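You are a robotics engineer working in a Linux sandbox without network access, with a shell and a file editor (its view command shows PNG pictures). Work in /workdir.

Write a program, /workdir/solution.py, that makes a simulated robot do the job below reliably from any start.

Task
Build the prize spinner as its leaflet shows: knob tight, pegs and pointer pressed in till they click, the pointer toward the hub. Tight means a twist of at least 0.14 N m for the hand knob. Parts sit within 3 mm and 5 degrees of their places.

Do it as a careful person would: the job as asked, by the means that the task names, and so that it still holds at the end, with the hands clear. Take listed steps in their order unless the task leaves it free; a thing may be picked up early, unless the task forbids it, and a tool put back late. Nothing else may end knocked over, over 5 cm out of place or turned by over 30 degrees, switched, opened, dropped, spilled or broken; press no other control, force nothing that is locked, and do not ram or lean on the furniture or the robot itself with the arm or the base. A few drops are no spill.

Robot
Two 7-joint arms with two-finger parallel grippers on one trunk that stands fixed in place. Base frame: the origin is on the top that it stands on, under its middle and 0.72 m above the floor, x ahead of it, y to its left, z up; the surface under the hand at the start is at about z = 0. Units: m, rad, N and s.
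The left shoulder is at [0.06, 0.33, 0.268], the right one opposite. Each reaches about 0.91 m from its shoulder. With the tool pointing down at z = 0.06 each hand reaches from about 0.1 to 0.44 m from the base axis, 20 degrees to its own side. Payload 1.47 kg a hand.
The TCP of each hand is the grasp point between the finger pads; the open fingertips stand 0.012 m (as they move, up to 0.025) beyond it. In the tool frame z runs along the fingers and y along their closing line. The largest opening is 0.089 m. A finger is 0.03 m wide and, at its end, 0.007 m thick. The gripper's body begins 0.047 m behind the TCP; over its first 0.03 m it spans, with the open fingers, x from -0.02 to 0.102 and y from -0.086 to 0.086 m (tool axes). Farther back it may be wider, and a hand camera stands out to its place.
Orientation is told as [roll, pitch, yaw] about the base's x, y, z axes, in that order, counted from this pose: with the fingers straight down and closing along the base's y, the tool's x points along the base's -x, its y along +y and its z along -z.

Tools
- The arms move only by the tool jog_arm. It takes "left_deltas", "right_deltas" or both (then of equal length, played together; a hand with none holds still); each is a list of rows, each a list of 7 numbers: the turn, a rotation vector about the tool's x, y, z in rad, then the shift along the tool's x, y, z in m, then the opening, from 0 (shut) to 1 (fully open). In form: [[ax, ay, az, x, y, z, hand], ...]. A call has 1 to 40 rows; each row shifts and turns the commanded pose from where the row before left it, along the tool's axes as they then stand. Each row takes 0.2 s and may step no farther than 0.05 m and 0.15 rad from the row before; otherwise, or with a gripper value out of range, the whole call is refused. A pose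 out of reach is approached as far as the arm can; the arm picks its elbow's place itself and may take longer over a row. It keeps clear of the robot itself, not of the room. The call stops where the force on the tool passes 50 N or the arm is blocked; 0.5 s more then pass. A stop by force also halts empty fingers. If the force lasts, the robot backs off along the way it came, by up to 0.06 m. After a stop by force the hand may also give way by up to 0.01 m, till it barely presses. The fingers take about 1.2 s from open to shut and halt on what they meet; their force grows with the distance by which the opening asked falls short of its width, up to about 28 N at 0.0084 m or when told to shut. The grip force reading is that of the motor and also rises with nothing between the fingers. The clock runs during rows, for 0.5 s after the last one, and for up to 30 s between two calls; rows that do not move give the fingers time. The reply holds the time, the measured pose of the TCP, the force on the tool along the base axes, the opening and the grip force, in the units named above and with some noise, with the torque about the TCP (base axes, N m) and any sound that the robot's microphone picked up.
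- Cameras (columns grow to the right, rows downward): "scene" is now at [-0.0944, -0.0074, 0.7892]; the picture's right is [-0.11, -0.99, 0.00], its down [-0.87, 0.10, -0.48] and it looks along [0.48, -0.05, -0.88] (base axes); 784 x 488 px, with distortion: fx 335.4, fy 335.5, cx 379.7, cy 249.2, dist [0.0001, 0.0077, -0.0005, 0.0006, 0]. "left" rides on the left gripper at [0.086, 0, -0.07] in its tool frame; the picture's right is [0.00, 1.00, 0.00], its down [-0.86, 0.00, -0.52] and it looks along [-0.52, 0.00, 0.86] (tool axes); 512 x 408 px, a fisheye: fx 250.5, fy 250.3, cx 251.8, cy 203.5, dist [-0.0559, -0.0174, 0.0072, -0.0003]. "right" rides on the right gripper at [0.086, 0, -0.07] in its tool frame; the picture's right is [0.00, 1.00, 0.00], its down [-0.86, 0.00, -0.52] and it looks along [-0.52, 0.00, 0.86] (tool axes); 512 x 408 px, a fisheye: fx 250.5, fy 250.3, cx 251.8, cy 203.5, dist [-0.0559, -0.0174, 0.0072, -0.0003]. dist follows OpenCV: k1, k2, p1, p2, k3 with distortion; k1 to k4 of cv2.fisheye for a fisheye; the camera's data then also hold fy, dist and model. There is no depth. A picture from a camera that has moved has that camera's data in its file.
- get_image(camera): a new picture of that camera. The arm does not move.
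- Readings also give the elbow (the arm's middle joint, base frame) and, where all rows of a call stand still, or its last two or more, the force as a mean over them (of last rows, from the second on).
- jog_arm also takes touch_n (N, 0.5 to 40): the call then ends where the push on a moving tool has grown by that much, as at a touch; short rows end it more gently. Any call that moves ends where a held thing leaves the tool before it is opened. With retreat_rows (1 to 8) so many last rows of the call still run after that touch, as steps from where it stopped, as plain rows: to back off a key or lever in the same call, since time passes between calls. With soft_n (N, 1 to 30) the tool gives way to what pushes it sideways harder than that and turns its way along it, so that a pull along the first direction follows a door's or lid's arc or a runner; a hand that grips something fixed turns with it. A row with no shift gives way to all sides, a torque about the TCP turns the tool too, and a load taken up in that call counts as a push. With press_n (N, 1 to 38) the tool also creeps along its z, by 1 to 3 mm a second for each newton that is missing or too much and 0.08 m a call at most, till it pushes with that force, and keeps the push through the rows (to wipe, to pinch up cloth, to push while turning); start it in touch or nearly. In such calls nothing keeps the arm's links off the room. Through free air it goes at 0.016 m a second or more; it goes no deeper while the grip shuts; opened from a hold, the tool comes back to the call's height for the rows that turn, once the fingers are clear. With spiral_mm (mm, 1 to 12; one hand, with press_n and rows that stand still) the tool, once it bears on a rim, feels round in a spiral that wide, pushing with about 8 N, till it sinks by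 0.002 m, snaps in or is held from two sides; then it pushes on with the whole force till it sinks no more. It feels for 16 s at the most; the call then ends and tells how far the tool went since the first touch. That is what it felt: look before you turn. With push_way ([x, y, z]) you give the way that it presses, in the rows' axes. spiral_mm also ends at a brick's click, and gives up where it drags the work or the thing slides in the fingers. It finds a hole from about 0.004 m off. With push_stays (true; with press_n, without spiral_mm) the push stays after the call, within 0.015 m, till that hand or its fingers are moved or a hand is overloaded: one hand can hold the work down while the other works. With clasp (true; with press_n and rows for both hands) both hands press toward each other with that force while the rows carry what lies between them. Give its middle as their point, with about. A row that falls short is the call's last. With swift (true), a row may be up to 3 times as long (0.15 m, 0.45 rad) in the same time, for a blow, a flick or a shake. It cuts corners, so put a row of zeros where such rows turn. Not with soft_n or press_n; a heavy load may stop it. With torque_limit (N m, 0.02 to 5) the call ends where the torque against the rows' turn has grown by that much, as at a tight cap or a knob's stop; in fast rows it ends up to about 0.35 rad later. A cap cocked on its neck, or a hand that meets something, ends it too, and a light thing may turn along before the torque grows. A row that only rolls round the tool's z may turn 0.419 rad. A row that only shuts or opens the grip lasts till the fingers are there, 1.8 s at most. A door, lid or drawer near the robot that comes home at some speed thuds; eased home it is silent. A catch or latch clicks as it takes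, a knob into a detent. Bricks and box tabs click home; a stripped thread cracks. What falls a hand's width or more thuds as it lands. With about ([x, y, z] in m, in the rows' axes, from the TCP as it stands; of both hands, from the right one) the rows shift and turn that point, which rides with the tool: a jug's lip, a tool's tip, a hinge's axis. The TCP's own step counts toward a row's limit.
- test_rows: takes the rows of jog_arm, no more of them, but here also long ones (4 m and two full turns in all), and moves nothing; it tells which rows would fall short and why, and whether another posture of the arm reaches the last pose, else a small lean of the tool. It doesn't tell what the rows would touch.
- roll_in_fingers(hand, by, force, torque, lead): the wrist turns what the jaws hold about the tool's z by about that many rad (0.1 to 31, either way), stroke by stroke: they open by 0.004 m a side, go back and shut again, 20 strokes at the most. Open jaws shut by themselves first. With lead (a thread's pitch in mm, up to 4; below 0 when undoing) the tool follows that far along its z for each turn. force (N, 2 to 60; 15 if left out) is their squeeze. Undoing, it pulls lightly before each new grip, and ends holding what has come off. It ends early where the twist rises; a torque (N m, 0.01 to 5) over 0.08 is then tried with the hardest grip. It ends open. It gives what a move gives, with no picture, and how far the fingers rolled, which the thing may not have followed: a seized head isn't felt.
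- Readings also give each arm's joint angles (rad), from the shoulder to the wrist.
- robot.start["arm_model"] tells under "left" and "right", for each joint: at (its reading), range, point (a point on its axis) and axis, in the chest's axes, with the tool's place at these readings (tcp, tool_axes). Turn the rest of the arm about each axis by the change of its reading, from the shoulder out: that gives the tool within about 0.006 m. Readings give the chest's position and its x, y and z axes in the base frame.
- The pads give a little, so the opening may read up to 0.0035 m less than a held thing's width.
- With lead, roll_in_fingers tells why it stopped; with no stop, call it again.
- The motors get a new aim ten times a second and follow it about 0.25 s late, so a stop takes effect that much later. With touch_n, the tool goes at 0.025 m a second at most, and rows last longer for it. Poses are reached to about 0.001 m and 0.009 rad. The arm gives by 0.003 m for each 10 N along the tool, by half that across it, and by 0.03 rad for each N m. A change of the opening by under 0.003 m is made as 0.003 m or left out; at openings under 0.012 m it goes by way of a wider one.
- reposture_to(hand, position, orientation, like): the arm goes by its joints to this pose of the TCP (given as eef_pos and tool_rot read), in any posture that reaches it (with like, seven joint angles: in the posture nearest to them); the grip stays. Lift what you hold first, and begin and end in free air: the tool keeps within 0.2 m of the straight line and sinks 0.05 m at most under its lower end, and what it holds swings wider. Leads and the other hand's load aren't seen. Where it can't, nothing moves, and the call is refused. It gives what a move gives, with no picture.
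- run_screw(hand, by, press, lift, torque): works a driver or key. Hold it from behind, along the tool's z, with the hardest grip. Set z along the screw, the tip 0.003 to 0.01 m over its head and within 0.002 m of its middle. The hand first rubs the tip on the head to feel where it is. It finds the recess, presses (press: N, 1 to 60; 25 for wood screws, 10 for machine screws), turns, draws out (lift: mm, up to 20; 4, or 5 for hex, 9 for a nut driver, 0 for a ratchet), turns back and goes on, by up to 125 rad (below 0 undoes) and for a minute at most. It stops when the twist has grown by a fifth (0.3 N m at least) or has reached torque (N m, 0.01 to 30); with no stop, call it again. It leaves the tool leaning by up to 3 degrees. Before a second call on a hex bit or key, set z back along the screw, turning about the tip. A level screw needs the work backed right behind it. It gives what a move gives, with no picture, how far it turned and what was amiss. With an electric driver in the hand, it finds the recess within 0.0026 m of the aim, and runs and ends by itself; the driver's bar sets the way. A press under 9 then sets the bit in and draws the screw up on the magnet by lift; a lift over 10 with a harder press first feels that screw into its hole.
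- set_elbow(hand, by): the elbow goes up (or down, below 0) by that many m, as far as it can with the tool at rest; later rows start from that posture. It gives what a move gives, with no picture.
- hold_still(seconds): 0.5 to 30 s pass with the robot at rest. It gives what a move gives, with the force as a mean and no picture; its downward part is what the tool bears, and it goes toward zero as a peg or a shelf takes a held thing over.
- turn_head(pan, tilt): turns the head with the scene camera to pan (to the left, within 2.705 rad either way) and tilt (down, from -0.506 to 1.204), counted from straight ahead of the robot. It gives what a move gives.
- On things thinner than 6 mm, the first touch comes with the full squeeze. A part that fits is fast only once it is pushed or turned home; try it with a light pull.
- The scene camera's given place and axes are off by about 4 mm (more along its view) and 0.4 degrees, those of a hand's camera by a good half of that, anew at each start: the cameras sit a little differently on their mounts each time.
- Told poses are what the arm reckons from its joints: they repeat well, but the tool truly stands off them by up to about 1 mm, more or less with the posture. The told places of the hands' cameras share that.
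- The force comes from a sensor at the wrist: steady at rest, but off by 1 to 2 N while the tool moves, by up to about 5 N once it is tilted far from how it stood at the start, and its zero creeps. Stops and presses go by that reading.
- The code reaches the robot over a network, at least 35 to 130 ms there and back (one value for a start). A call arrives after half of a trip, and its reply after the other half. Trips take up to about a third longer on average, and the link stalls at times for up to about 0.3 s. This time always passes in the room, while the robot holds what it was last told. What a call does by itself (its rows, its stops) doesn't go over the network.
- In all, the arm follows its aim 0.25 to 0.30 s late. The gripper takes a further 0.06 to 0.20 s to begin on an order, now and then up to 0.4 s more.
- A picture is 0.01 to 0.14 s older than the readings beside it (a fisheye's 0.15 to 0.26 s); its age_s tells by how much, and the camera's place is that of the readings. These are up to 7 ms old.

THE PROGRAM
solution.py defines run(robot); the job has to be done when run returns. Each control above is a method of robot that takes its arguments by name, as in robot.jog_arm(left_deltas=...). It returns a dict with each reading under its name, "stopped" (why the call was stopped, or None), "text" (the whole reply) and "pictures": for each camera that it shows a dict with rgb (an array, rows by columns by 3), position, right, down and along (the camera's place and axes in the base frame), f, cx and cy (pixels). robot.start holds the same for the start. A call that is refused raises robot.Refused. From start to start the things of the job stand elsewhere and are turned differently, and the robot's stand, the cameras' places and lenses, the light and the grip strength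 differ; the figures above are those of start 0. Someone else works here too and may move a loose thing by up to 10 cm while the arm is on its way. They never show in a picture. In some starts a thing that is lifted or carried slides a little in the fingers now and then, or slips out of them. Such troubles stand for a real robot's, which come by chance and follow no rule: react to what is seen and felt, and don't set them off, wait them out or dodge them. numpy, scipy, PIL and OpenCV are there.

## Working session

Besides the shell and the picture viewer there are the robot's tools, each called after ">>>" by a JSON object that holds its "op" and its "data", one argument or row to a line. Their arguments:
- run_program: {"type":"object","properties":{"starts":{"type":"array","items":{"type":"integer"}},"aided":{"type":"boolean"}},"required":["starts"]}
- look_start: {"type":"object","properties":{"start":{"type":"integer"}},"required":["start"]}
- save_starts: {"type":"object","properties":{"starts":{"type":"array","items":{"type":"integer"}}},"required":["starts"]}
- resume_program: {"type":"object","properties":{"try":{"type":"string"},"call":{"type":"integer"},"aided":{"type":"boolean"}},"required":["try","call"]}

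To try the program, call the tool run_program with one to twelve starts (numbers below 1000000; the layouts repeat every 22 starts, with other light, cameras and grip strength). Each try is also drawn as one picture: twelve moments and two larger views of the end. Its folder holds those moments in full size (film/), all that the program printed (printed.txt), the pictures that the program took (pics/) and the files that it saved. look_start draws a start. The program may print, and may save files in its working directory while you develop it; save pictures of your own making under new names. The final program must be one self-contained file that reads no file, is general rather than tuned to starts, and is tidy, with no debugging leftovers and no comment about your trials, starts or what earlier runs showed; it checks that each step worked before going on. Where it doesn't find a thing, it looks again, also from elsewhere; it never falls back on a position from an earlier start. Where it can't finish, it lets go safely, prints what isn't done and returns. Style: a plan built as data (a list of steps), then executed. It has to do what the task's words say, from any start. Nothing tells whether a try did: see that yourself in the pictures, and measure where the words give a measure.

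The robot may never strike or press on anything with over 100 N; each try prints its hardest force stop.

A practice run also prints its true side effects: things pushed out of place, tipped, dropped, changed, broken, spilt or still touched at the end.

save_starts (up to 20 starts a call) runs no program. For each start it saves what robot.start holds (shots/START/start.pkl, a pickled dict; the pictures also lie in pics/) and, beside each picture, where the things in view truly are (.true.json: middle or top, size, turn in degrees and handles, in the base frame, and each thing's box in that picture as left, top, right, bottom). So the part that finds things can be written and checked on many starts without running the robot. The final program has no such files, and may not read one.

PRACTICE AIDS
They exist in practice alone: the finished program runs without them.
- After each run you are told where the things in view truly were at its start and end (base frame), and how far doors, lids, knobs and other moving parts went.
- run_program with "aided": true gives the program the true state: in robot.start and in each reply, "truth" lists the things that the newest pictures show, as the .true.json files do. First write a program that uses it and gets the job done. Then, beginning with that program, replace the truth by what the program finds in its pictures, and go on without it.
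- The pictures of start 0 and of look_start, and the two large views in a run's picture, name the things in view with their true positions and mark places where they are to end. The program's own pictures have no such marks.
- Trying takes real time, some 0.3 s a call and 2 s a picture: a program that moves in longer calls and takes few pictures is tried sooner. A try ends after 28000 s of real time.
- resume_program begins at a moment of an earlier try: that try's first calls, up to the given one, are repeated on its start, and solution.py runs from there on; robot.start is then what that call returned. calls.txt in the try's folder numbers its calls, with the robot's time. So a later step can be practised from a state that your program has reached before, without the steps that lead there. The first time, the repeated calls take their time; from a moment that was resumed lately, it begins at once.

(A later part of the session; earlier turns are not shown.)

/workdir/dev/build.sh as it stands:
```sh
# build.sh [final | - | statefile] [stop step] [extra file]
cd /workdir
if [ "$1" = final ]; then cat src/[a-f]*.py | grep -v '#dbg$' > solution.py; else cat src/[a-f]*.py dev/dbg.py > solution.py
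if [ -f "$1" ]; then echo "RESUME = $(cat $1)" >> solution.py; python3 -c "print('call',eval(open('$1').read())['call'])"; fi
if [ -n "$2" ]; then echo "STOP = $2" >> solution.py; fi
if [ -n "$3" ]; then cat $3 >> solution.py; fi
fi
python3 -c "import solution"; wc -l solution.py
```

```bash
cd /workdir && sed -n 381,730p src/e_work.py; cat src/f_plan.py; cat dev/dbg.py
```

```text
            pose = upright.spun(self.plinth.yaw)
            if 0.6 < hand.twist(hand.holding_at(pose)) < 3.5:
                return pose
        return upright.spun(hand.outward(upright.at) + 1.35 - tool_yaw(hand.holding_at(upright)))

    def line_up(self, hand):
        """Brings the held part just over the axle's tip."""
        for _ in range(3):
            tool = hand.holding_at(self.over_axle(hand, AXLE_TIP + 0.015))
            if hand.load.part is WHEEL:
                hand.travel(tool.shifted(Y * 0.13 + UP * 0.04))
                view, known = hand.look(), self.plinth
                if self.follow(hand, view) < 2.5 * MM:
                    self.plinth = known
                self.check_hold(hand, view)
                hand.travel(hand.holding_at(self.over_axle(hand, AXLE_TIP + 0.015)))
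                break
            hand.travel(tool)
            view = hand.look()
            self.check_hold(hand, view)
            if self.follow(hand, view) < 5 * MM:
                break
        hand.move(hand.holding_at(self.over_axle(hand, AXLE_TIP + 2 * MM)), 0.01)

    def thread(self, hand, part):
        """Slides a ring or the wheel down the axle."""
        if part not in self.stack:
            self.pick(hand, part)
            self.line_up(hand)
            if not (hand.feel_to(hand.holding_at(self.over_axle(hand, AXLE_SHOULDER + 2 * MM)), 4)
                    and hand.tap_in(self.over_axle(hand, AXLE_SHOULDER), 3 * MM)):
                hand.move(hand.tool.shifted(UP * 0.012))
                raise Trouble(f"the {part.name} did not slide onto the axle")
            seat = self.seat(part).at[2] + 1.5 * MM
            for _ in range(4):
                hand.feel_to(hand.aim.shifted(UP * (seat - hand.carried.at[2])), 4)
                print("  lowered to", (hand.carried.at - self.plinth.at) / MM, hand.force)  #dbg
                if hand.carried.at[2] < seat + 2.5 * MM:
                    break
            pose = hand.carried
            hand.ease()
            hand.release()
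            hand.rise()
            if part is WHEEL:
                self.wheel = self.seat(WHEEL).spun(pose.yaw - self.plinth.yaw)
            self.stack.append(part)
        self.check_seated(hand, part)

    def looks_seated(self, hand, part):
        view = hand.look()
        self.follow(hand, view)
        if part is WHEEL:
            sighting = fit([view], part.shape, self.wheel, FREE)
        else:
            blinds = [(PLINTH.shape, self.plinth)]
            sighting = fit([view], part.shape, self.seat(part), [0.2 * MM, 0.2 * MM, 3 * MM, 0, 0, 0], 3, blinds)
        print("  seated", part.name, (sighting.pose.at - self.seat(part).at) / MM, sighting.support)  #dbg
        return sighting.support > 0.35 and sighting.pose.at[2] < self.seat(part).at[2] + 3 * MM

    def check_seated(self, hand, part):
        if not self.looks_seated(hand, part):
            self.overlook(hand)
            if not self.looks_seated(hand, part):
                self.stack.remove(part)
                self.wheel, hand.lost_at = None if part is WHEEL else self.wheel, self.plinth.at
                raise Trouble(f"the {part.name} is not in its place")

    def start_thread(self, hand, part):
        """Turns the knob onto the thread until it holds against a light pull."""
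        self.pick(hand, part)
        self.bench = self.bench or Pose(level(hand.load.home.at) + 0.03 * X + UP * BOARD).spun(-math.pi / 2)
        self.line_up(hand)
        hand.tare()
        if hand.feel_to(hand.aim.shifted(UP * -0.008), 2.5):
            raise Trouble("the knob missed the axle")
        print("  knob touch", (hand.carried.at - self.plinth.at) / MM, hand.force)  #dbg
        hand.jog([hand.aim.spun(-0.1 * n) for n in range(1, 8)], press_n=4)
        print("  knob start", (hand.carried.at - self.plinth.at) / MM, hand.force, hand.torque)  #dbg
        if not hand.tug(4 * MM):
            raise Trouble("the knob has not caught the thread")
        hand.release(0.008)
        self.stack.append(part)

    def screw_on(self, hand, part):
        """Starts the knob on the thread and turns it tight."""
        if part not in self.stack:
            self.start_thread(hand, part)
        on_axle = level(self.plinth.at)
        for _ in range(6):
            height = min(hand.tool.at[2], self.seat(part).at[2] + 0.006 + part.grip_height + FINGERTIP)
            hand.travel(Pose(on_axle + UP * height, downward(hand.outward(on_axle) + 0.8)), part.width + 0.008)
            hand.roll(by=25, force=15, torque=0.2, lead=1.0)
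            print("  rolled", (hand.tool.at - self.plinth.at) / MM, hand.stopped, hand.force, hand.twist(hand.tool))  #dbg
            if hand.stopped:
                break
        hand.grip(0.0)
        idle = hand.torque[2]
        for _ in range(8):
            hand.jog([hand.aim.spun(-0.01)])
            twist = hand.torque[2] - idle
            print("  twist", twist, np.degrees(tool_yaw(hand.tool)), idle)  #dbg
            if twist > TIGHT:
                break
        hand.ease()
        hand.grip(part.width + 0.012)
        if twist <= TIGHT:
            raise Trouble("the knob is not tight yet")
        hand.rise()
        self.check_seated(hand, part)

    def hole_bearing(self, hole):
        """How far the hole lies anticlockwise from the station."""
        return wrap(self.wheel.yaw + bearing(HOLES[hole]) - self.plinth.yaw - STATION)

    def empty_holes(self):
        return [hole for hole in range(len(HOLES)) if hole not in self.pegged]

    def station_hole(self):
        return min(self.empty_holes(), key=lambda hole: abs(self.hole_bearing(hole)))

    def over_hole(self, hand, point, tilt=ROCKING):
        """The tool's pose that holds the peg's end at point, its top tilted outward, with the camera outside."""
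        outward = bearing(point - self.wheel.at)
        upright = Pose(point).spun(outward + math.pi - tool_yaw(hand.holding_at(Pose(point))))
        return hand.holding_at(Pose(point, turn(tilt * np.cross(UP, heading(outward))) @ upright.axes))

    def aim_peg(self, hand):
        """Holds the peg over the next hole and sees both in one picture; gives the hole and its mouth."""
        for _ in range(3):
            if abs(self.hole_bearing(self.station_hole())) > 0.6 * SECTOR:
                self.put_back(hand)
                raise Trouble("the wheel has spun on")
            mouth = self.wheel.place(HOLES[self.station_hole()])
            hand.travel(self.over_hole(hand, mouth + UP * 0.023))
            view = hand.look()
            self.check_hold(hand, view)
            self.follow(hand, view)
            hole = self.station_hole()
            rim = fit([view], HOLE, Pose(self.wheel.place(HOLES[hole])), NUDGE, 3, hand.shown_load(view))
            print("   rim", (rim.pose.at - self.wheel.place(HOLES[hole])) @ view.tool.axes / MM, "sup %.2f" % rim.support, rim.count)  #dbg
            if rim.support > 0.7 and rim.count >= 14 and np.linalg.norm(rim.pose.at - mouth) < 0.012:
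                return hole, rim.pose.at
        raise Trouble("the next hole is not to be seen")

    def enter_hole(self, hand, mouth, attempt):
        """Slides the tilted peg across the hole, rights it and pushes lightly; tells whether it sank in."""
        outward = unit(level(mouth - self.wheel.at))
        along = np.cross(UP, outward)
        side, radial, _ = sunflower(attempt)
        target = mouth + along * (side + sum(self.peg_offsets) / (len(self.peg_offsets) + 0.5)) + outward * radial / 2

        def pose(tilt, out, height):
            return self.over_hole(hand, target + (outward * out + UP * height) * MM, tilt)

        hand.move(pose(PEG_TILT, -1.5, 3), 0.01)
        hand.tare()
        hand.jog([pose(PEG_TILT, -1.5, height) for height in (1.5, 0, -1.2)])
        offset = (hand.carried.at - mouth) @ along
        hand.jog([pose(PEG_TILT, out, -2) for out in (-1.5, -0.9, -0.3, 0.3, 0.9, 0.9)]
                 + [pose(*row) for row in np.linspace([PEG_TILT, 0.9, -2], [ROCKING, 0.2, -3.6], 6)[1:]])
        print("  try %d aim %.2f at %.2f out %.2f F %.1f" % (attempt, (target - mouth) @ along / MM, offset / MM, (hand.carried.at - mouth) @ outward / MM, hand.pressure))  #dbg
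        depths, forces = [mouth[2] - hand.carried.at[2]], [hand.pressure]
        firm, softness = max(2.5, forces[0]), 0.0
        steps = hand.push(hand.load.hold.at, target + outward * 0.2 * MM, 1 * MM)
        while firm < 5 and forces[-1] < min(firm + 4.5, 8) and depths[-1] < RIM_DEPTH + PEG_DEPTH:
            depths.append(mouth[2] - next(steps))
            forces.append(max(hand.pressure, forces[-1]))
            if forces[-1] > firm + 2:
                softness = (depths[-1] - np.interp(firm, forces, depths)) / (forces[-1] - firm)
                if softness < 0.08 * MM:
                    break
        print("   slope %.2f" % (softness / MM))  #dbg
        if softness > 0.18 * MM or hand.clicked:
            self.peg_offsets.append(offset)
            return True
        slid = np.interp(firm, forces, depths) - RIM_DEPTH - 0.08 * MM * (firm - 2.5)
        if abs(slid) > 0.8 * MM:
            print("   slid", slid / MM)  #dbg
            hand.load.hold = hand.load.hold.nudged(np.r_[UP * 0.7 * slid, 0, 0, 0])
        return firm >= 5 and hand.tug(depths[-1] + 4 * MM)

    def wedge_peg(self, hand, mouth, wrings):
        """Pushes the peg on as hard as the fingers can hold it."""
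        line = mouth - 0.5 * MM * unit(level(mouth - self.wheel.at))
        for height in hand.push(hand.load.hold.at, line, 1.4 * MM):
            if hand.pressure > HOLDING * hand.squeeze and not hand.clicked:
                hand.wring()
                wrings -= 1
            if hand.clicked or not wrings or height < mouth[2] - RIM_DEPTH - PEG_DEPTH - MM:
                return

    def set_peg(self, hand):
        """Leaves the held peg standing fast in the next hole, between the loosened fingers."""
        for attempt in range(16):
            if hand.load.hold.at[2] < FINGERTIP + PEG.grip_height - 4 * MM:
                self.put_back(hand)
                self.pick(hand, PEG)
            hole, mouth = self.aim_peg(hand)
            if self.enter_hole(hand, mouth, attempt):
                self.wedge_peg(hand, mouth, 3)
                if hand.clicked:
                    break
                if hand.tug(0.011):
                    self.wedge_peg(hand, mouth, 1)
                    break
            else:
                hand.ease(0.01)
        else:
            raise Trouble("the peg does not find its hole")
        self.pegged.add(hole)
        self.proud = None if hand.clicked else hole
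        self.wheel = self.wheel.spun(wrap(bearing(hand.carried.at - self.wheel.at) - bearing(self.peg_seat(hole).at - self.wheel.at)))
        hand.ease(2.5 * MM)
        hand.release(1.5 * MM)

    def press_home(self, hand, part, seat, proud):
        """Presses with the shut fingers on the top of a part that stands proud of its seat, until it clicks."""
        top = seat.at + UP * (part.height + proud)
        over = Pose(top + UP * (FINGERTIP + 8 * MM), downward(tool_yaw(hand.tool)))
        hand.grip(hand.width + 0.01)
        hand.move(hand.aim.shifted(UP * max(0.0, over.at[2] + 4 * MM - hand.aim.at[2])), 0.01)
        hand.travel(over, 0.0)
        hand.grip(0.0)
        hand.move(over.shifted(UP * -7 * MM))
        hand.tare()
        for height in hand.push(UP * FINGERTIP, top, 1.6 * MM):
            if hand.clicked or hand.pressure > 28 or height < top[2] - 0.014:
                break
        home = hand.clicked or (hand.pressure > 28 and height < top[2] - proud + 1 * MM)
        hand.ease(0.012)
        if not home:
            raise Trouble(f"the {part.name} did not click")

    def fit_peg(self, hand, part, number):
        """Presses a peg into the next hole until it clicks."""
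        while len(self.pegged) < number or self.proud is not None:
            if self.proud is None:
                if not hand.load and hand.lost_at is None:
                    self.turn_wheel(hand)
                self.pick_peg(hand)
                self.set_peg(hand)
            else:
                self.press_home(hand, part, self.peg_seat(self.proud), 6 * MM)
                self.proud = None

    def check_pegs(self, hand):
        """Makes sure that every hole holds a peg."""
        self.survey(hand)
        self.fit_peg(hand, PEG, len(HOLES))
        if np.linalg.norm(self.slid) > 0.01:
            self.slide_spinner(hand, -self.slid)
        self.turn_wheel(hand)

    def turn_wheel(self, hand):
        """Turns the wheel by its pegs until an empty hole is at the station, or else until it stands as it was put on."""
        for _ in range(10):
            if self.empty_holes():
                angle = min((SECTOR / 2 - self.hole_bearing(hole)) % (2 * math.pi) for hole in self.empty_holes()) - SECTOR / 2
            else:
                angle = wrap(self.plinth.yaw - self.wheel.yaw)
            if abs(angle) < (SECTOR / 2 if self.empty_holes() else 0.05):
                return
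            angle = np.clip(angle, -SECTOR, 1.25 * SECTOR)
            hole = min(self.pegged, key=lambda hole: abs(self.hole_bearing(hole) + angle / 2 - SECTOR / 2))
            self.straddle(hand, hole)
            self.crank(hand, angle)
            self.follow(hand, hand.look())
        raise Trouble("the wheel does not stay where it is turned")

    def straddle(self, hand, hole):
        """Takes a seated peg loosely between the fingers."""
        def around_peg():
            seat = self.peg_seat(hole).at
            return Pose(seat + UP * (PEG.grip_height + 2 * MM + FINGERTIP), downward(bearing(seat - self.wheel.at) + math.pi))

        astray = hand.tool.place(UP * FINGERTIP) - around_peg().place(UP * FINGERTIP)
        if np.linalg.norm(level(astray)) > 6 * MM or astray[2] > 4 * MM:
            for _ in range(3):
                over = around_peg().shifted(UP * 0.024)
                hand.travel(over, PEG.width + 0.02)
                self.follow(hand, hand.look())
                if np.linalg.norm(level(around_peg().at - over.at)) < 3 * MM:
                    break
            if not hand.feel_to(around_peg(), 4):
                raise Trouble("the fingers met the peg")
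            hand.grip(PEG.width + 1.5 * MM)

    def crank(self, hand, angle):
        """Turns the wheel by the peg that stands loosely between the fingers."""
        axle = Pose(self.wheel.at)
        arm = axle.inverse() @ hand.aim
        count = max(1, math.ceil(abs(angle) / 0.07))
        shares = 0.5 - 0.5 * np.cos(np.linspace(0, math.pi, count + 1)[1:])
        hand.jog([axle.spun(angle * share) @ arm for share in shares])
        self.wheel = self.wheel.spun(angle)
        hand.grip(PEG.width + 0.014)
        hand.rise()

    def set_pointer(self, hand):
        """Leaves the held pointer standing in its socket."""
        hand.travel(hand.holding_at(self.plinth @ Pose(SOCKET + UP * 0.025)))
        view = hand.look()
        self.check_hold(hand, view)
        tenon = fit([view], TENON, view.tool @ hand.load.hold, NUDGE, 3)
        print("   tenon", (tenon.pose.at - (view.tool @ hand.load.hold).at) / MM, tenon.support)  #dbg
        if tenon.support > 0.5:
            hand.load.hold = view.tool.inverse() @ tenon.pose
        blinds = self.built() + hand.shown_load(view)
        plinth = fit([view], PLINTH.shape, self.plinth, np.add(NUDGE, TURNING), 8, blinds).pose
        socket = fit([view], SOCKET_RIM, plinth, NUDGE, 3, blinds)
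        print("  socket", socket.pose.at / MM, np.degrees(socket.pose.yaw), socket.support, socket.count)  #dbg
        if socket.support < 0.6:
            raise Trouble("the socket is not to be seen")
        mouth = socket.pose @ Pose(SOCKET)
        if not hand.feel_to(hand.holding_at(mouth.shifted(UP * 3 * MM)), 4) or not hand.tap_in(mouth, 3 * MM):
            raise Trouble("the pointer missed its socket")
        for height in hand.push(hand.load.hold.at, hand.carried.at, 1.6 * MM):
            if hand.pressure > 5 or height < mouth.at[2] - TENON_DEPTH - 5 * MM:
                break
        if height > mouth.at[2] - TENON_DEPTH / 2:
            hand.ease(0.012)
            raise Trouble("the pointer sticks in its socket")
        self.pointer = mouth.shifted(UP * -TENON_DEPTH)
        hand.ease()
        hand.release(2 * MM)

    def fit_pointer(self, hand, part):
        """Presses the pointer into its socket, its tip toward the hub."""
        if not self.pointer:
            self.pick(hand, part)
            self.set_pointer(hand)
        self.press_home(hand, part, self.pointer, 2 * MM)

    def inspect(self, hand):
        """Looks the finished spinner over."""
        view = self.survey(hand)
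        pointer = fit([view], POINTER.shape, self.plinth @ Pose(SOCKET - UP * TENON_DEPTH), np.add(NUDGE, TURNING), 3,
                      [(PLINTH.shape, self.plinth), *self.built()])
        print("  pointer", (pointer.pose.at - self.pointer.at) / MM, pointer.support, pointer.count)  #dbg
        if self.empty_holes() or pointer.support < 0.4:
            raise Trouble("a peg or the pointer is not to be seen in its place")

    def recover(self, hand):
        """Frees the hand after a trouble and looks at the spinner again."""
        if not hand.load and hand.opening < 0.06:
            hand.grip(hand.width + 0.008)
        self.sighted.clear()
        hand.rise()
        if self.plinth and hand.mount.any():
            self.survey(hand)


# ------------------------------------------------------------------ the plan

@dataclass
class Step:
    name: str
    side: str
    skill: object
    details: tuple = ()
    attempts: int = 8


PLAN = [
    Step("set up the left camera", "left", Workshop.prepare_left),
    Step("find the plinth", "left", Workshop.find_plinth),
    Step("put the collar on the axle", "left", Workshop.thread, (COLLAR,)),
    Step("put the bearing on the axle", "left", Workshop.thread, (BEARING,)),
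    Step("put the wheel on the axle", "left", Workshop.thread, (WHEEL,)),
    Step("set up the right camera", "right", Workshop.prepare_right),
    Step("put the washer on the axle", "right", Workshop.thread, (WASHER,)),
    Step("screw the knob tight", "right", Workshop.screw_on, (KNOB,)),
    *[step for number in range(1, len(HOLES) + 1) for step in (
        Step(f"press in peg {number}", "right", Workshop.fit_peg, (PEG, number)),
        Step(f"turn the wheel on after peg {number}", "right", Workshop.turn_wheel))],
    Step("check the pegs", "right", Workshop.check_pegs),
    Step("press in the pointer", "right", Workshop.fit_pointer, (POINTER,)),
    Step("look the spinner over", "right", Workshop.inspect),
    Step("clear the hand away", "right", Workshop.park),
]


def attempt(name, skill, shop, hand, *details):
    """Runs a skill; tells whether it worked."""
    try:
        skill(shop, hand, *details)
    except (Trouble, hand.robot.Refused) as trouble:
        print(f"{name}: {trouble}")
        return False
    return True


def carry_out(step, shop):
    hand = shop.hands[step.side]
    for number in range(step.attempts):
        if attempt(step.name, step.skill, shop, hand, *step.details):
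            return True
        if number % 3 == 2:
            attempt("put back for a new grip", Workshop.put_back, shop, hand)
        attempt("look again", Workshop.recover, shop, hand)
    attempt("let go", Workshop.put_back, shop, hand)
    return False


def run(robot):
    robot = Spy(robot)  #dbg
    shop = Workshop(robot)
    first = load_state(shop)  #dbg
    for number, step in enumerate(PLAN):
        if number < first: continue  #dbg
        dump_state(shop, number, robot)  #dbg
        if number >= STOP: return  #dbg
        print("== %s (call %d, look %d, t %.0f)" % (step.name, robot.calls, robot.n, robot.last["t"]))  #dbg
        if not carry_out(step, shop):
            print("Not done: " + "; ".join(left.name for left in PLAN[number:]))
            return
    print("The spinner is built.")

# ---- development only
import pickle
np.set_printoptions(precision=4, suppress=True, linewidth=200)
class Spy:
    def __init__(s, robot):
        s.r = robot; s.start = robot.start; s.Refused = robot.Refused; s.last = robot.start; s.n = 0; s.calls = 0; s.truth = robot.start.get('truth', [])
    def __getattr__(s, name):
        def call(**kw):
            rep = getattr(s.r, name)(**kw); s.calls += 1
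            if 'truth' in rep: s.truth = rep['truth']
            if name == 'get_image':
                cam = kw['camera']; p = rep['pictures'][cam]
                pickle.dump((p, {k: v for k, v in s.last.items() if k not in ('pictures', 'truth', 'arm_model')}, rep.get('truth')), open(f'look{s.n:03d}_{cam}.pkl', 'wb'))
                s.n += 1
                if 'truth' in rep:
                    tcp = np.array(s.last[cam + '_eef_pos'])
                    print('   T look', s.n - 1, np.round(tcp * 1000).tolist(), [(t['name'].split()[-1], *np.round(np.array(t['centre']) * 1000).astype(int).tolist(), t['tilt']) for t in rep['truth'] if np.linalg.norm(np.array(t['centre']) - tcp + [0, 0, .025]) < .04])
                hs = [l for l in rep['text'].split('\n') if l.startswith('heard')]
                if hs: print('   ~ (image)', hs)
            elif name != 'test_rows':
                s.last = rep
                ex = [l for l in rep['text'].split('\n') if not l.startswith(('t:', 'left_', 'right_', 'chest', 'head pan', 'left joints', 'right joints'))]
                ex = [l for l in ex if 'changed by as much as was asked' not in l]
                if ex: print('   ~', s.calls, name, [e[:260] for e in ex])
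            return rep
        return call
def dump_state(shop, number, robot):
    P = lambda p: None if p is None else (p.at.tolist(), p.axes.tolist())
    st = dict(number=number, call=robot.calls + BASE_CALL, bench=P(shop.bench), plinth=P(shop.plinth), wheel=P(shop.wheel), stack=[p.name for p in shop.stack], pegged=[int(h) for h in shop.pegged], offsets=[float(a) for a in shop.peg_offsets],
              sighted={k: [P(p) for p in v] for k, v in shop.sighted.items()},
              other={k: (v.tolist() if isinstance(v, np.ndarray) else v) for k, v in shop.__dict__.items() if isinstance(v, (float, int, np.ndarray))},
              hands={s: dict(mount=P(h.mount) if isinstance(h.mount, Pose) else h.mount.tolist(), aim=P(h.aim), opening=float(h.opening), places=[P(q) for q in h.camera_places], middles=[float(m) for m in h.middles]) for s, h in shop.hands.items()})
    st['other'] = {k: float(v) if isinstance(v, np.floating) else v for k, v in st['other'].items()}
    open(f'state{number:02d}.txt', 'w').write(repr(st))
def load_state(shop):
    global BASE_CALL
    st = RESUME
    if not st: return 0
    BASE_CALL = st['call']
    P = lambda p: None if p is None else Pose(np.array(p[0]), np.array(p[1]))
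    parts = {p.name: p for p in (COLLAR, BEARING, WHEEL, WASHER, KNOB)}
    shop.plinth, shop.wheel, shop.stack, shop.pegged = P(st['plinth']), P(st['wheel']), [parts[n] for n in st['stack']], set(st['pegged'])
    shop.bench = P(st['bench']) if 'bench' in st else shop.plinth and Pose(level(shop.plinth.place(np.array([.122,-.2385,0])))+UP*BOARD).spun(-math.pi/2)
    shop.peg_offsets = st.get('offsets', [])
    shop.sighted = {k: [P(p) for p in v] for k, v in st['sighted'].items()}
    for k, v in st['other'].items(): setattr(shop, k, np.array(v) if isinstance(v, list) else v)
    for s, h in st['hands'].items():
        hand = shop.hands[s]; hand.mount = P(h['mount']) if len(h['mount']) == 2 else np.array(h['mount']); hand.opening = h['opening']
        hand.camera_places = [P(q) for q in h.get('places', [])]
        hand.middles = h.get('middles', [])
        if h['aim']: hand.aim = P(h['aim'])
    return st['number']
BASE_CALL = 0
RESUME = None
STOP = 99
_run = run
def run(robot):
    try: _run(robot)
    except Exception:
        import traceback; print(traceback.format_exc())
    print("\n" * 3000)
```

```bash
cd /workdir && cp -r src src_v5 && sh dev/build.sh
```

```text
1712 solution.py
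```

>>> {"op": "run_program", "data": {
  "starts": [12,13,14,15,16,17,18,19]
}}

```text
start 12: the program ran to its end; ended at 1008 s after 565 calls; force stops 0; side effects: none; picture: runs/046_start12/film.png
truly, at the start (base frame, m): spinner plinth middle [0.297, -0.074, 0.055], turned -89.0 degrees; axle collar middle [0.215, 0.33, 0.019], turned -89.0 degrees; thrust bearing middle [0.216, 0.255, 0.017], turned -89.0 degrees; thick washer middle [0.368, -0.391, 0.022], turned -89.0 degrees; painted wheel middle [0.389, 0.281, 0.026], turned -89.0 degrees; wheel peg middle [0.22, -0.22, 0.029], turned 1.0 degrees; wheel peg middle [0.221, -0.278, 0.029], turned 1.0 degrees; wheel peg middle [0.222, -0.336, 0.029], turned 1.0 degrees; wheel peg middle [0.223, -0.394, 0.029], turned 1.0 degrees; wheel peg middle [0.28, -0.219, 0.029], turned 1.0 degrees; wheel peg middle [0.281, -0.277, 0.029], turned 1.0 degrees; wheel peg middle [0.282, -0.335, 0.029], turned 1.0 degrees; wheel peg middle [0.283, -0.393, 0.029], turned 1.0 degrees; hand knob middle [0.366, -0.313, 0.023], turned 1.0 degrees; wheel pointer middle [0.363, -0.233, 0.046], turned -89.0 degrees; leaflet middle [0.632, 0.17, 0.133], turned -90.0 degrees
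truly, at the end (base frame, m): spinner plinth middle [0.297, -0.075, 0.055], turned -90.0 degrees; thick washer middle [0.272, -0.075, 0.088], turned -145.0 degrees; painted wheel middle [0.272, -0.075, 0.072], turned -90.0 degrees; wheel peg middle [0.198, -0.106, 0.075], turned -50.0 degrees; wheel peg middle [0.242, -0.15, 0.075], turned 23.0 degrees; wheel peg middle [0.241, -0.001, 0.076], turned -101.0 degrees; wheel peg middle [0.347, -0.105, 0.076], turned 145.0 degrees; wheel peg middle [0.346, -0.044, 0.076], turned 143.0 degrees; wheel peg middle [0.198, -0.045, 0.076], turned -67.0 degrees; wheel peg middle [0.303, -0.149, 0.076], turned 78.0 degrees; wheel peg middle [0.302, 0.0, 0.076], turned -127.0 degrees; hand knob middle [0.272, -0.075, 0.102], turned 99.0 degrees; wheel pointer middle [0.378, -0.075, 0.056], turned -88.0 degrees; spinner board middle [0.336, -0.023, 0.013], turned -89.0 degrees; leaflet middle [0.625, -0.342, 0.133], turned -90.0 degrees; leaflet middle [0.632, 0.17, 0.133], turned -90.0 degrees

start 13: the program ran to its end; ended at 1085 s after 623 calls; force stops 0; side effects: none; picture: runs/046_start13/film.png
truly, at the start (base frame, m): spinner plinth middle [0.318, -0.079, 0.055], turned -91.0 degrees; axle collar middle [0.249, 0.327, 0.019], turned -91.0 degrees; thrust bearing middle [0.248, 0.252, 0.017], turned -91.0 degrees; thick washer middle [0.379, -0.398, 0.022], turned -91.0 degrees; painted wheel middle [0.421, 0.273, 0.026], turned -91.0 degrees; wheel peg middle [0.236, -0.223, 0.029], turned -1.0 degrees; wheel peg middle [0.236, -0.281, 0.029], turned -1.0 degrees; wheel peg middle [0.235, -0.339, 0.029], turned -1.0 degrees; wheel peg middle [0.234, -0.397, 0.029], turned -1.0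 degrees; wheel peg middle [0.296, -0.223, 0.029], turned -1.0 degrees; wheel peg middle [0.296, -0.281, 0.029], turned -1.0 degrees; wheel peg middle [0.295, -0.339, 0.029], turned -1.0 degrees; wheel peg middle [0.294, -0.397, 0.029], turned -1.0 degrees; hand knob middle [0.38, -0.32, 0.023], turned -1.0 degrees; wheel pointer middle [0.38, -0.24, 0.046], turned -91.0 degrees; leaflet middle [0.632, 0.17, 0.133], turned -90.0 degrees
truly, at the end (base frame, m): spinner plinth middle [0.318, -0.08, 0.055], turned -91.0 degrees; thick washer middle [0.293, -0.079, 0.088], turned -149.0 degrees; painted wheel middle [0.294, -0.079, 0.072], turned -92.0 degrees; wheel peg middle [0.265, -0.003, 0.076], turned -143.0 degrees; wheel peg middle [0.218, -0.107, 0.076], turned -27.0 degrees; wheel peg middle [0.26, -0.152, 0.075], turned 24.0 degrees; wheel peg middle [0.367, -0.112, 0.075], turned 141.0 degrees; wheel peg middle [0.22, -0.046, 0.075], turned -144.0 degrees; wheel peg middle [0.327, -0.006, 0.076], turned -149.0 degrees; wheel peg middle [0.322, -0.154, 0.076], turned 53.0 degrees; wheel peg middle [0.369, -0.05, 0.076], turned -175.0 degrees; hand knob middle [0.293, -0.079, 0.102], turned 94.0 degrees; wheel pointer middle [0.4, -0.081, 0.056], turned -93.0 degrees; spinner board middle [0.359, -0.03, 0.013], turned -91.0 degrees; leaflet middle [0.632, -0.27, 0.133], turned -90.0 degrees; leaflet middle [0.632, 0.17, 0.133], turned -90.0 degrees

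start 14: the program ran to its end; ended at 968 s after 568 calls; force stops 0; side effects: none; picture: runs/046_start14/film.png
truly, at the start (base frame, m): spinner plinth middle [0.313, -0.085, 0.055], turned -90.0 degrees; axle collar middle [0.235, 0.319, 0.019], turned -90.0 degrees; thrust bearing middle [0.236, 0.244, 0.017], turned -90.0 degrees; thick washer middle [0.381, -0.403, 0.022], turned -90.0 degrees; painted wheel middle [0.408, 0.268, 0.026], turned -90.0 degrees; wheel peg middle [0.235, -0.231, 0.029], turned 0.0 degrees; wheel peg middle [0.235, -0.289, 0.029], turned 0.0 degrees; wheel peg middle [0.236, -0.347, 0.029], turned 0.0 degrees; wheel peg middle [0.236, -0.405, 0.029], turned 0.0 degrees; wheel peg middle [0.295, -0.231, 0.029], turned 0.0 degrees; wheel peg middle [0.295, -0.289, 0.029], turned 0.0 degrees; wheel peg middle [0.296, -0.347, 0.029], turned 0.0 degrees; wheel peg middle [0.296, -0.405, 0.029], turned 0.0 degrees; hand knob middle [0.38, -0.325, 0.023], turned 0.0 degrees; wheel pointer middle [0.378, -0.245, 0.046], turned -90.0 degrees; spinner board middle [0.353, -0.035, 0.013], turned -90.0 degrees
truly, at the end (base frame, m): spinner plinth middle [0.314, -0.085, 0.055], turned -90.0 degrees; thick washer middle [0.289, -0.085, 0.088], turned -149.0 degrees; painted wheel middle [0.289, -0.085, 0.072], turned -90.0 degrees; wheel peg middle [0.258, -0.011, 0.076], turned -139.0 degrees; wheel peg middle [0.258, -0.159, 0.076], turned 20.0 degrees; wheel peg middle [0.214, -0.116, 0.076], turned -1.0 degrees; wheel peg middle [0.364, -0.116, 0.075], turned 144.0 degrees; wheel peg middle [0.32, -0.011, 0.076], turned -160.0 degrees; wheel peg middle [0.32, -0.159, 0.076], turned 69.0 degrees;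 wheel peg middle [0.363, -0.054, 0.075], turned 172.0 degrees; wheel peg middle [0.215, -0.054, 0.075], turned -38.0 degrees; hand knob middle [0.289, -0.085, 0.102], turned 96.0 degrees; wheel pointer middle [0.395, -0.084, 0.056], turned -90.0 degrees; spinner board middle [0.353, -0.035, 0.013], turned -90.0 degrees; leaflet middle [0.632, 0.22, 0.133], turned -90.0 degrees; leaflet middle [0.634, -0.247, 0.133], turned -90.0 degrees

start 15: the program ran to its end; ended at 1107 s after 657 calls; force stops 0; side effects: none; picture: runs/046_start15/film.png
truly, at the start (base frame, m): spinner plinth middle [0.3, -0.087, 0.055], turned -91.0 degrees; axle collar middle [0.234, 0.32, 0.019], turned -91.0 degrees; thrust bearing middle [0.233, 0.245, 0.017], turned -91.0 degrees; thick washer middle [0.358, -0.406, 0.022], turned -91.0 degrees; painted wheel middle [0.406, 0.264, 0.026], turned -91.0 degrees; wheel peg middle [0.217, -0.23, 0.029], turned -1.0 degrees; wheel peg middle [0.216, -0.288, 0.029], turned -1.0 degrees; wheel peg middle [0.215, -0.346, 0.029], turned -1.0 degrees; wheel peg middle [0.213, -0.404, 0.029], turned -1.0 degrees; wheel peg middle [0.277, -0.231, 0.029], turned -1.0 degrees; wheel peg middle [0.276, -0.289, 0.029], turned -1.0 degrees; wheel peg middle [0.275, -0.347, 0.029], turned -1.0 degrees; wheel peg middle [0.273, -0.405, 0.029], turned -1.0 degrees; hand knob middle [0.36, -0.328, 0.023], turned -1.0 degrees; wheel pointer middle [0.36, -0.248, 0.046], turned -91.0 degrees; spinner board middle [0.342, -0.038, 0.013], turned -91.0 degrees
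truly, at the end (base frame, m): spinner plinth middle [0.299, -0.087, 0.055], turned -91.0 degrees; thick washer middle [0.275, -0.086, 0.088], turned -133.0 degrees; painted wheel middle [0.275, -0.086, 0.072], turned -92.0 degrees; wheel peg middle [0.201, -0.053, 0.076], turned -98.0 degrees; wheel peg middle [0.199, -0.115, 0.076], turned -24.0 degrees; wheel peg middle [0.308, -0.013, 0.075], turned -161.0 degrees; wheel peg middle [0.348, -0.119, 0.075], turned 143.0 degrees; wheel peg middle [0.246, -0.011, 0.076], turned -145.0 degrees; wheel peg middle [0.242, -0.159, 0.076], turned 20.0 degrees; wheel peg middle [0.303, -0.161, 0.076], turned 64.0 degrees; wheel peg middle [0.35, -0.058, 0.075], turned -175.0 degrees; hand knob middle [0.274, -0.087, 0.102], turned 96.0 degrees; wheel pointer middle [0.381, -0.089, 0.056], turned -92.0 degrees; spinner board middle [0.342, -0.038, 0.013], turned -91.0 degrees; leaflet middle [0.632, -0.27, 0.133], turned -90.0 degrees; leaflet middle [0.632, 0.17, 0.133], turned -90.0 degrees

start 16: the program ran to its end; ended at 1365 s after 711 calls; force stops 0; side effects: none; picture: runs/046_start16/film.png
truly, at the start (base frame, m): spinner plinth middle [0.301, -0.074, 0.055], turned -91.0 degrees; axle collar middle [0.234, 0.332, 0.019], turned -91.0 degrees; thrust bearing middle [0.232, 0.257, 0.017], turned -91.0 degrees; thick washer middle [0.36, -0.393, 0.022], turned -91.0 degrees; painted wheel middle [0.406, 0.277, 0.026], turned -91.0 degrees; wheel peg middle [0.218, -0.217, 0.029], turned -1.0 degrees; wheel peg middle [0.217, -0.275, 0.029], turned -1.0 degrees; wheel peg middle [0.216, -0.333, 0.029], turned -1.0 degrees; wheel peg middle [0.215, -0.391, 0.029], turned -1.0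 degrees; wheel peg middle [0.278, -0.219, 0.029], turned -1.0 degrees; wheel peg middle [0.277, -0.277, 0.029], turned -1.0 degrees; wheel peg middle [0.276, -0.335, 0.029], turned -1.0 degrees; wheel peg middle [0.275, -0.393, 0.029], turned -1.0 degrees; hand knob middle [0.361, -0.315, 0.023], turned -1.0 degrees; wheel pointer middle [0.361, -0.235, 0.046], turned -91.0 degrees; spinner board middle [0.342, -0.025, 0.013], turned -91.0 degrees
truly, at the end (base frame, m): spinner plinth middle [0.301, -0.074, 0.055], turned -91.0 degrees; thick washer middle [0.276, -0.074, 0.088], turned -127.0 degrees; painted wheel middle [0.276, -0.074, 0.072], turned -91.0 degrees; wheel peg middle [0.351, -0.045, 0.076], turned 129.0 degrees; wheel peg middle [0.201, -0.103, 0.076], turned -25.0 degrees; wheel peg middle [0.202, -0.041, 0.075], turned -63.0 degrees; wheel peg middle [0.35, -0.106, 0.076], turned 142.0 degrees; wheel peg middle [0.309, 0.0, 0.075], turned 179.0 degrees; wheel peg middle [0.244, -0.147, 0.075], turned 19.0 degrees; wheel peg middle [0.305, -0.149, 0.076], turned 53.0 degrees; wheel peg middle [0.247, 0.001, 0.075], turned -84.0 degrees; hand knob middle [0.276, -0.074, 0.102], turned 97.0 degrees; wheel pointer middle [0.414, -0.208, 0.02], turned 67.0 degrees; spinner board middle [0.342, -0.025, 0.013], turned -91.0 degrees; leaflet middle [0.632, 0.17, 0.133], turned -90.0 degrees; leaflet middle [0.627, -0.279, 0.133], turned -90.0 degrees

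start 17: the program ran to its end; ended at 144 s after 106 calls; force stops 0; side effects: none; picture: runs/046_start17/film.png
truly, at the start (base frame, m): spinner plinth middle [0.313, -0.079, 0.055], turned -91.0 degrees; axle collar middle [0.243, 0.327, 0.019], turned -91.0 degrees; thrust bearing middle [0.242, 0.252, 0.017], turned -91.0 degrees; thick washer middle [0.374, -0.398, 0.022], turned -91.0 degrees; painted wheel middle [0.415, 0.273, 0.026], turned -91.0 degrees; wheel peg middle [0.231, -0.223, 0.029], turned -1.0 degrees; wheel peg middle [0.23, -0.281, 0.029], turned -1.0 degrees; wheel peg middle [0.229, -0.339, 0.029], turned -1.0 degrees; wheel peg middle [0.229, -0.397, 0.029], turned -1.0 degrees; wheel peg middle [0.291, -0.224, 0.029], turned -1.0 degrees; wheel peg middle [0.29, -0.282, 0.029], turned -1.0 degrees; wheel peg middle [0.289, -0.34, 0.029], turned -1.0 degrees; wheel peg middle [0.289, -0.398, 0.029], turned -1.0 degrees; hand knob middle [0.375, -0.32, 0.023], turned -1.0 degrees; wheel pointer middle [0.374, -0.24, 0.046], turned -91.0 degrees; spinner board middle [0.353, -0.03, 0.013], turned -91.0 degrees
truly, at the end (base frame, m): spinner plinth middle [0.313, -0.079, 0.055], turned -91.0 degrees; axle collar middle [0.243, 0.327, 0.019], turned -91.0 degrees; thrust bearing middle [0.242, 0.252, 0.017], turned -91.0 degrees; thick washer middle [0.374, -0.398, 0.022], turned -91.0 degrees; painted wheel middle [0.415, 0.273, 0.026], turned -91.0 degrees; wheel peg middle [0.231, -0.223, 0.029], turned -1.0 degrees; wheel peg middle [0.23, -0.281, 0.029], turned -1.0 degrees; wheel peg middle [0.229, -0.339, 0.029], turned -1.0 degrees; wheel peg middle [0.229, -0.397, 0.029], turned -1.0 degrees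; wheel peg middle [0.291, -0.224, 0.029], turned -1.0 degrees; wheel peg middle [0.29, -0.282, 0.029], turned -1.0 degrees; wheel peg middle [0.289, -0.34, 0.029], turned -1.0 degrees; wheel peg middle [0.289, -0.398, 0.029], turned -1.0 degrees; hand knob middle [0.375, -0.32, 0.023], turned -1.0 degrees; wheel pointer middle [0.374, -0.24, 0.046], turned -91.0 degrees; leaflet middle [0.632, 0.17, 0.133], turned -90.0 degrees

start 18: the program ran to its end; ended at 1090 s after 613 calls; force stops 0; side effects: none; picture: runs/046_start18/film.png
truly, at the start (base frame, m): spinner plinth middle [0.3, -0.078, 0.055], turned -89.0 degrees; axle collar middle [0.218, 0.325, 0.019], turned -89.0 degrees; thrust bearing middle [0.219, 0.25, 0.017], turned -89.0 degrees; thick washer middle [0.371, -0.395, 0.022], turned -89.0 degrees; painted wheel middle [0.392, 0.276, 0.026], turned -89.0 degrees; wheel peg middle [0.223, -0.225, 0.029], turned 1.0 degrees; wheel peg middle [0.224, -0.283, 0.029], turned 1.0 degrees; wheel peg middle [0.225, -0.341, 0.029], turned 1.0 degrees; wheel peg middle [0.226, -0.399, 0.029], turned 1.0 degrees; wheel peg middle [0.283, -0.224, 0.029], turned 1.0 degrees; wheel peg middle [0.284, -0.282, 0.029], turned 1.0 degrees; wheel peg middle [0.285, -0.34, 0.029], turned 1.0 degrees; wheel peg middle [0.286, -0.398, 0.029], turned 1.0 degrees; hand knob middle [0.369, -0.317, 0.023], turned 1.0 degrees; wheel pointer middle [0.366, -0.237, 0.046], turned -89.0 degrees; spinner board middle [0.339, -0.028, 0.013], turned -89.0 degrees
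truly, at the end (base frame, m): spinner plinth middle [0.3, -0.077, 0.055], turned -90.0 degrees; thick washer middle [0.276, -0.077, 0.088], turned -173.0 degrees; painted wheel middle [0.276, -0.077, 0.072], turned -89.0 degrees; wheel peg middle [0.201, -0.046, 0.076], turned -93.0 degrees; wheel peg middle [0.202, -0.108, 0.075], turned -22.0 degrees; wheel peg middle [0.35, -0.045, 0.075], turned 173.0 degrees; wheel peg middle [0.35, -0.107, 0.075], turned 144.0 degrees; wheel peg middle [0.244, -0.003, 0.076], turned -114.0 degrees; wheel peg middle [0.307, -0.15, 0.076], turned 69.0 degrees; wheel peg middle [0.245, -0.151, 0.076], turned 28.0 degrees; wheel peg middle [0.306, -0.002, 0.075], turned -126.0 degrees; hand knob middle [0.275, -0.077, 0.102], turned 98.0 degrees; wheel pointer middle [0.382, -0.076, 0.056], turned -88.0 degrees; spinner board middle [0.339, -0.028, 0.013], turned -89.0 degrees; leaflet middle [0.63, -0.273, 0.133], turned -88.0 degrees; leaflet middle [0.632, 0.17, 0.133], turned -90.0 degrees

start 19: the program ran to its end; ended at 333 s after 221 calls; force stops 0; side effects: none; picture: runs/046_start19/film.png
truly, at the start (base frame, m): spinner plinth middle [0.308, -0.078, 0.055], turned -91.0 degrees; axle collar middle [0.242, 0.328, 0.019], turned -91.0 degrees; thrust bearing middle [0.241, 0.253, 0.017], turned -91.0 degrees; thick washer middle [0.366, -0.398, 0.022], turned -91.0 degrees; painted wheel middle [0.414, 0.272, 0.026], turned -91.0 degrees; wheel peg middle [0.225, -0.221, 0.029], turned -1.0 degrees; wheel peg middle [0.224, -0.279, 0.029], turned -1.0 degrees; wheel peg middle [0.222, -0.337, 0.029], turned -1.0 degrees; wheel peg middle [0.221, -0.395, 0.029], turned -1.0 degrees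; wheel peg middle [0.285, -0.223, 0.029], turned -1.0 degrees; wheel peg middle [0.284, -0.281, 0.029], turned -1.0 degrees; wheel peg middle [0.282, -0.339, 0.029], turned -1.0 degrees; wheel peg middle [0.281, -0.397, 0.029], turned -1.0 degrees; hand knob middle [0.368, -0.32, 0.023], turned -1.0 degrees; wheel pointer middle [0.368, -0.24, 0.046], turned -91.0 degrees; spinner board middle [0.349, -0.029, 0.013], turned -91.0 degrees
truly, at the end (base frame, m): spinner plinth middle [0.308, -0.078, 0.055], turned -91.0 degrees; thick washer middle [0.329, -0.054, 0.08], turned -166.0 degrees; painted wheel middle [0.284, -0.078, 0.072], turned -91.0 degrees; wheel peg middle [0.225, -0.221, 0.029], turned -1.0 degrees; wheel peg middle [0.224, -0.279, 0.029], turned -1.0 degrees; wheel peg middle [0.222, -0.337, 0.029], turned -1.0 degrees; wheel peg middle [0.221, -0.395, 0.029], turned -1.0 degrees; wheel peg middle [0.285, -0.223, 0.029], turned -1.0 degrees; wheel peg middle [0.284, -0.281, 0.029], turned -1.0 degrees; wheel peg middle [0.282, -0.339, 0.029], turned -1.0 degrees; wheel peg middle [0.281, -0.397, 0.029], turned -1.0 degrees; hand knob middle [0.368, -0.32, 0.023], turned -1.0 degrees; wheel pointer middle [0.368, -0.24, 0.046], turned -91.0 degrees; spinner board middle [0.349, -0.029, 0.013], turned -91.0 degrees; leaflet middle [0.632, 0.22, 0.133], turned -90.0 degrees; leaflet middle [0.632, -0.22, 0.133], turned -90.0 degrees
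```

```bash
cd /workdir && for s in 12 13 14 15 16 17 18 19; do echo "##### $s"; K='^[a-zA-Z]|^ ~.*(thud|pop|left the tool|force on|blocked)|slid|resync|^ pointer' D='^== |slope' python3 dev/sum.py runs/046_start$s | cut -c1-220 | head -40; done
```

```text
##### 12
 pointer [-0.03 0.07 0.] 0.94 93
The spinner is built.
##### 13
 ~ 309 jog_arm ['heard: thud', 'stopped in row 5 (right hand): the held thing left the tool; the commanded pose is now the measured one']
press in peg 4: the peg slipped out of the fingers
look for a toppled peg: the toppled peg is nowhere to be seen
   > <slid? 0.11 0.49>
 pointer [-0.60 -0.54 0.] 0.95 92
The spinner is built.
##### 14
 resync right [-0.09 0.43 -1.94] [-0.00 0.00 0.00]
 pointer [-0.85 -0.12 0.] 0.91 92
The spinner is built.
##### 15
 resync right [-0.94 -0.65 -1.5] [0.00 -0.00 0.00]
 pointer [-0.48 0.31 0.] 0.91 92
The spinner is built.
##### 16
 resync left [-0.60 -0.98 -1.64] [0.00 -0.00 0.00]
   > <slid? 1.76 0.74>
   > <slid? 0.34 0.37>
press in the pointer: the pointer missed its socket
   > <slid? -0.75 0.37>
press in the pointer: the pointer does not sit right in the fingers
   > <slid? -0.88 0.38>
press in the pointer: the pointer does not sit right in the fingers
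press in the pointer: the pointer is nowhere to be seen
press in the pointer: the pointer is nowhere to be seen
press in the pointer: the pointer is nowhere to be seen
press in the pointer: the pointer is nowhere to be seen
press in the pointer: the pointer is nowhere to be seen
Not done: press in the pointer; look the spinner over; clear the hand away
##### 17
set up the left camera: the views of the wheel do not agree
set up the left camera: the views of the wheel do not agree
set up the left camera: the views of the wheel do not agree
set up the left camera: the wheel is nowhere to be seen
set up the left camera: the views of the wheel do not agree
set up the left camera: the views of the wheel do not agree
set up the left camera: the views of the wheel do not agree
set up the left camera: the views of the wheel do not agree
Not done: set up the left camera; find the plinth; put the collar on the axle; put the bearing on the axle; put the wheel on the axle; set up the right camera; put the washer on the axle; screw the knob tight; press in p
##### 18
 ~ 74 jog_arm ['stopped in row 5 (left hand): the held thing left the tool; the commanded pose is now the measured one']
put the wheel on the axle: the wheel slipped out of the fingers
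 resync left [2.29 -0.44 0.4] [-0.00 -0.00 -0.00]
 resync right [-0.47 -0.01 -1.8] [0.00 -0.00 0.00]
   > <slid? 3.52 0.79>
   > <slid? -1.30 0.40>
press in the pointer: the pointer does not sit right in the fingers
   > <slid? -1.17 0.48>
 resync right [1.53 2.46 6.78] [0.00 -0.00 0.00]
press in the pointer: the right hand cannot reach [0.38 -0.07 0.11]
 resync right [-1.3 -2.1 -7.1] [-0.00 0.00 -0.00]
look again: the right hand cannot reach [0.39 -0.07 0.16]
 pointer [-0.53 -0.02 0.] 0.97 103
The spinner is built.
##### 19
 resync left [1.57 0.68 1.09] [0.00 -0.00 0.00]
 resync left [-1.02 -1.21 -1.60] [-0.00 0.00 -0.00]
 ~ 119 jog_arm ['stopped in row 1 (right hand): the held thing left the tool; the commanded pose is now the measured one']
put the washer on the axle: the washer slipped out of the fingers
put the washer on the axle: the washer is nowhere to be seen
put the washer on the axle: the washer is nowhere to be seen
put the washer on the axle: the washer is nowhere to be seen
put the washer on the axle: the washer is nowhere to be seen
put the washer on the axle: the washer is nowhere to be seen
put the washer on the axle: the washer is nowhere to be seen
put the washer on the axle: the washer is nowhere to be seen
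Not done: put the washer on the axle; screw the knob tight; press in peg 1; turn the wheel on after peg 1; press in peg 2; turn the wheel on after peg 2; press in peg 3; turn the wheel on after peg 3; press in peg 4; tur
```

```bash
cd /workdir && cut -c1-250 runs/046_start17/printed.txt | head -50; echo; cat dev/shop.py; ls runs/046_start17 | head -30
```

```text
== set up the left camera (call 0, look 0, t 0)
    found wheel [(415.8, 273.0, 10.8, 0.87)]
  calibrate left [-0.5969 -0.4475  1.0827] [-0.0429 -0.009  -0.0805] [415.0836 272.6653  11.8343] 0.15019269274493333 0.4161766104740514
set up the left camera: the views of the wheel do not agree
    found wheel [(415.2, 274.9, 12.2, 0.89)]
  calibrate left [-0.1661  0.1615  0.5562] [-0.0457 -0.0597 -0.0487] [414.9548 273.0168  12.7583] 0.15599107603472764 0.40154542819543193
set up the left camera: the views of the wheel do not agree
    found wheel [(414.9, 272.4, 11.0, 0.86)]
  calibrate left [-0.2263 -0.0366  0.6932] [-0.0421 -0.0869 -0.0297] [415.1115 272.8101  12.4664] 0.12360695503250889 0.3938526404679687
set up the left camera: the views of the wheel do not agree
set up the left camera: the wheel is nowhere to be seen
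    found wheel [(415.4, 275.1, 12.0, 0.86)]
  calibrate left [-0.1948 -0.0764  1.1431] [-0.0405 -0.1016  0.0374] [415.007  273.0738  12.0236] 0.06320902251834204 0.42435838614623367
set up the left camera: the views of the wheel do not agree
    found wheel [(414.9, 274.9, 12.1, 0.89)]
  calibrate left [-0.3113 -0.6705  1.5967] [-0.0313 -0.0039 -0.1705] [415.0383 272.7816  11.6323] 0.26953156134674744 0.4103950149813054
set up the left camera: the views of the wheel do not agree
    found wheel [(415.0, 272.6, 10.7, 0.86)]
  calibrate left [-0.1996  0.1042  1.017 ] [-0.0119 -0.0655 -0.0895] [415.0456 273.0354  12.1521] 0.18984710816019618 0.3936434910658308
set up the left camera: the views of the wheel do not agree
    found wheel [(414.8, 272.5, 10.7, 0.86)]
  calibrate left [-0.4285 -0.0903  0.7373] [-0.0558 -0.0264 -0.1803] [415.1729 272.9322  12.2514] 0.1283369970707944 0.4281390769594225
set up the left camera: the views of the wheel do not agree
Not done: set up the left camera; find the plinth; put the collar on the axle; put the bearing on the axle; put the wheel on the axle; set up the right camera; put the washer on the axle; screw the knob tight; press in peg 1; turn the wheel on after 



























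# offline workshop from a state file
exec(open('/workdir/dev/off.py').read())
for f in ('d_hands','e_work'): exec(open(f'/workdir/src/{f}.py').read())
def mkshop(run,step):
    st=eval(open(f'/workdir/runs/{run}/state{step:02d}.txt').read())
    P=lambda p: None if p is None else Pose(np.array(p[0]),np.array(p[1]))
    shop=Workshop.__new__(Workshop); parts={p.name:p for p in (COLLAR,BEARING,WHEEL,WASHER,KNOB)}
    shop.plinth,shop.wheel,shop.stack,shop.pegged=P(st['plinth']),P(st['wheel']),[parts[n] for n in st['stack']],set(st['pegged'])
    shop.height_error=st['other']['height_error']; shop.failed_grasps=0; shop.sighted={}; shop.proud=None
    shop.hands={}
    for side,h in st['hands'].items():
        hand=Hand.__new__(Hand); hand.side=side; hand.sign=1 if side=='left' else -1; hand.shoulder=np.array([.06,.33*hand.sign,.268]); hand.mount=np.array(h['mount']); hand.load=None; hand.middles=h['middles']
        shop.hands[side]=hand
    return shop
def slook(shop,run,n):
    f=glob.glob(f'/workdir/runs/{run}/look{n:03d}_*.pkl')[0]
    return loadview(f,shop.hands['left' if 'left' in f.split('/')[-1] else 'right'].mount)
def tr(v,name): return [(*np.round(np.array(t['centre'])*1000).astype(int).tolist(),t['tilt']) for t in v.truth if name in t['name']]
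calls.txt
film
film.png
look000_left.pkl
look001_left.pkl
look002_left.pkl
look003_left.pkl
look004_left.pkl
look005_left.pkl
look006_left.pkl
look007_left.pkl
look008_left.pkl
look009_left.pkl
look010_left.pkl
look011_left.pkl
look012_left.pkl
look013_left.pkl
look014_left.pkl
look015_left.pkl
look016_left.pkl
look017_left.pkl
look018_left.pkl
look019_left.pkl
look020_left.pkl
look021_left.pkl
look022_left.pkl
look023_left.pkl
look024_left.pkl
look025_left.pkl
look026_left.pkl
```

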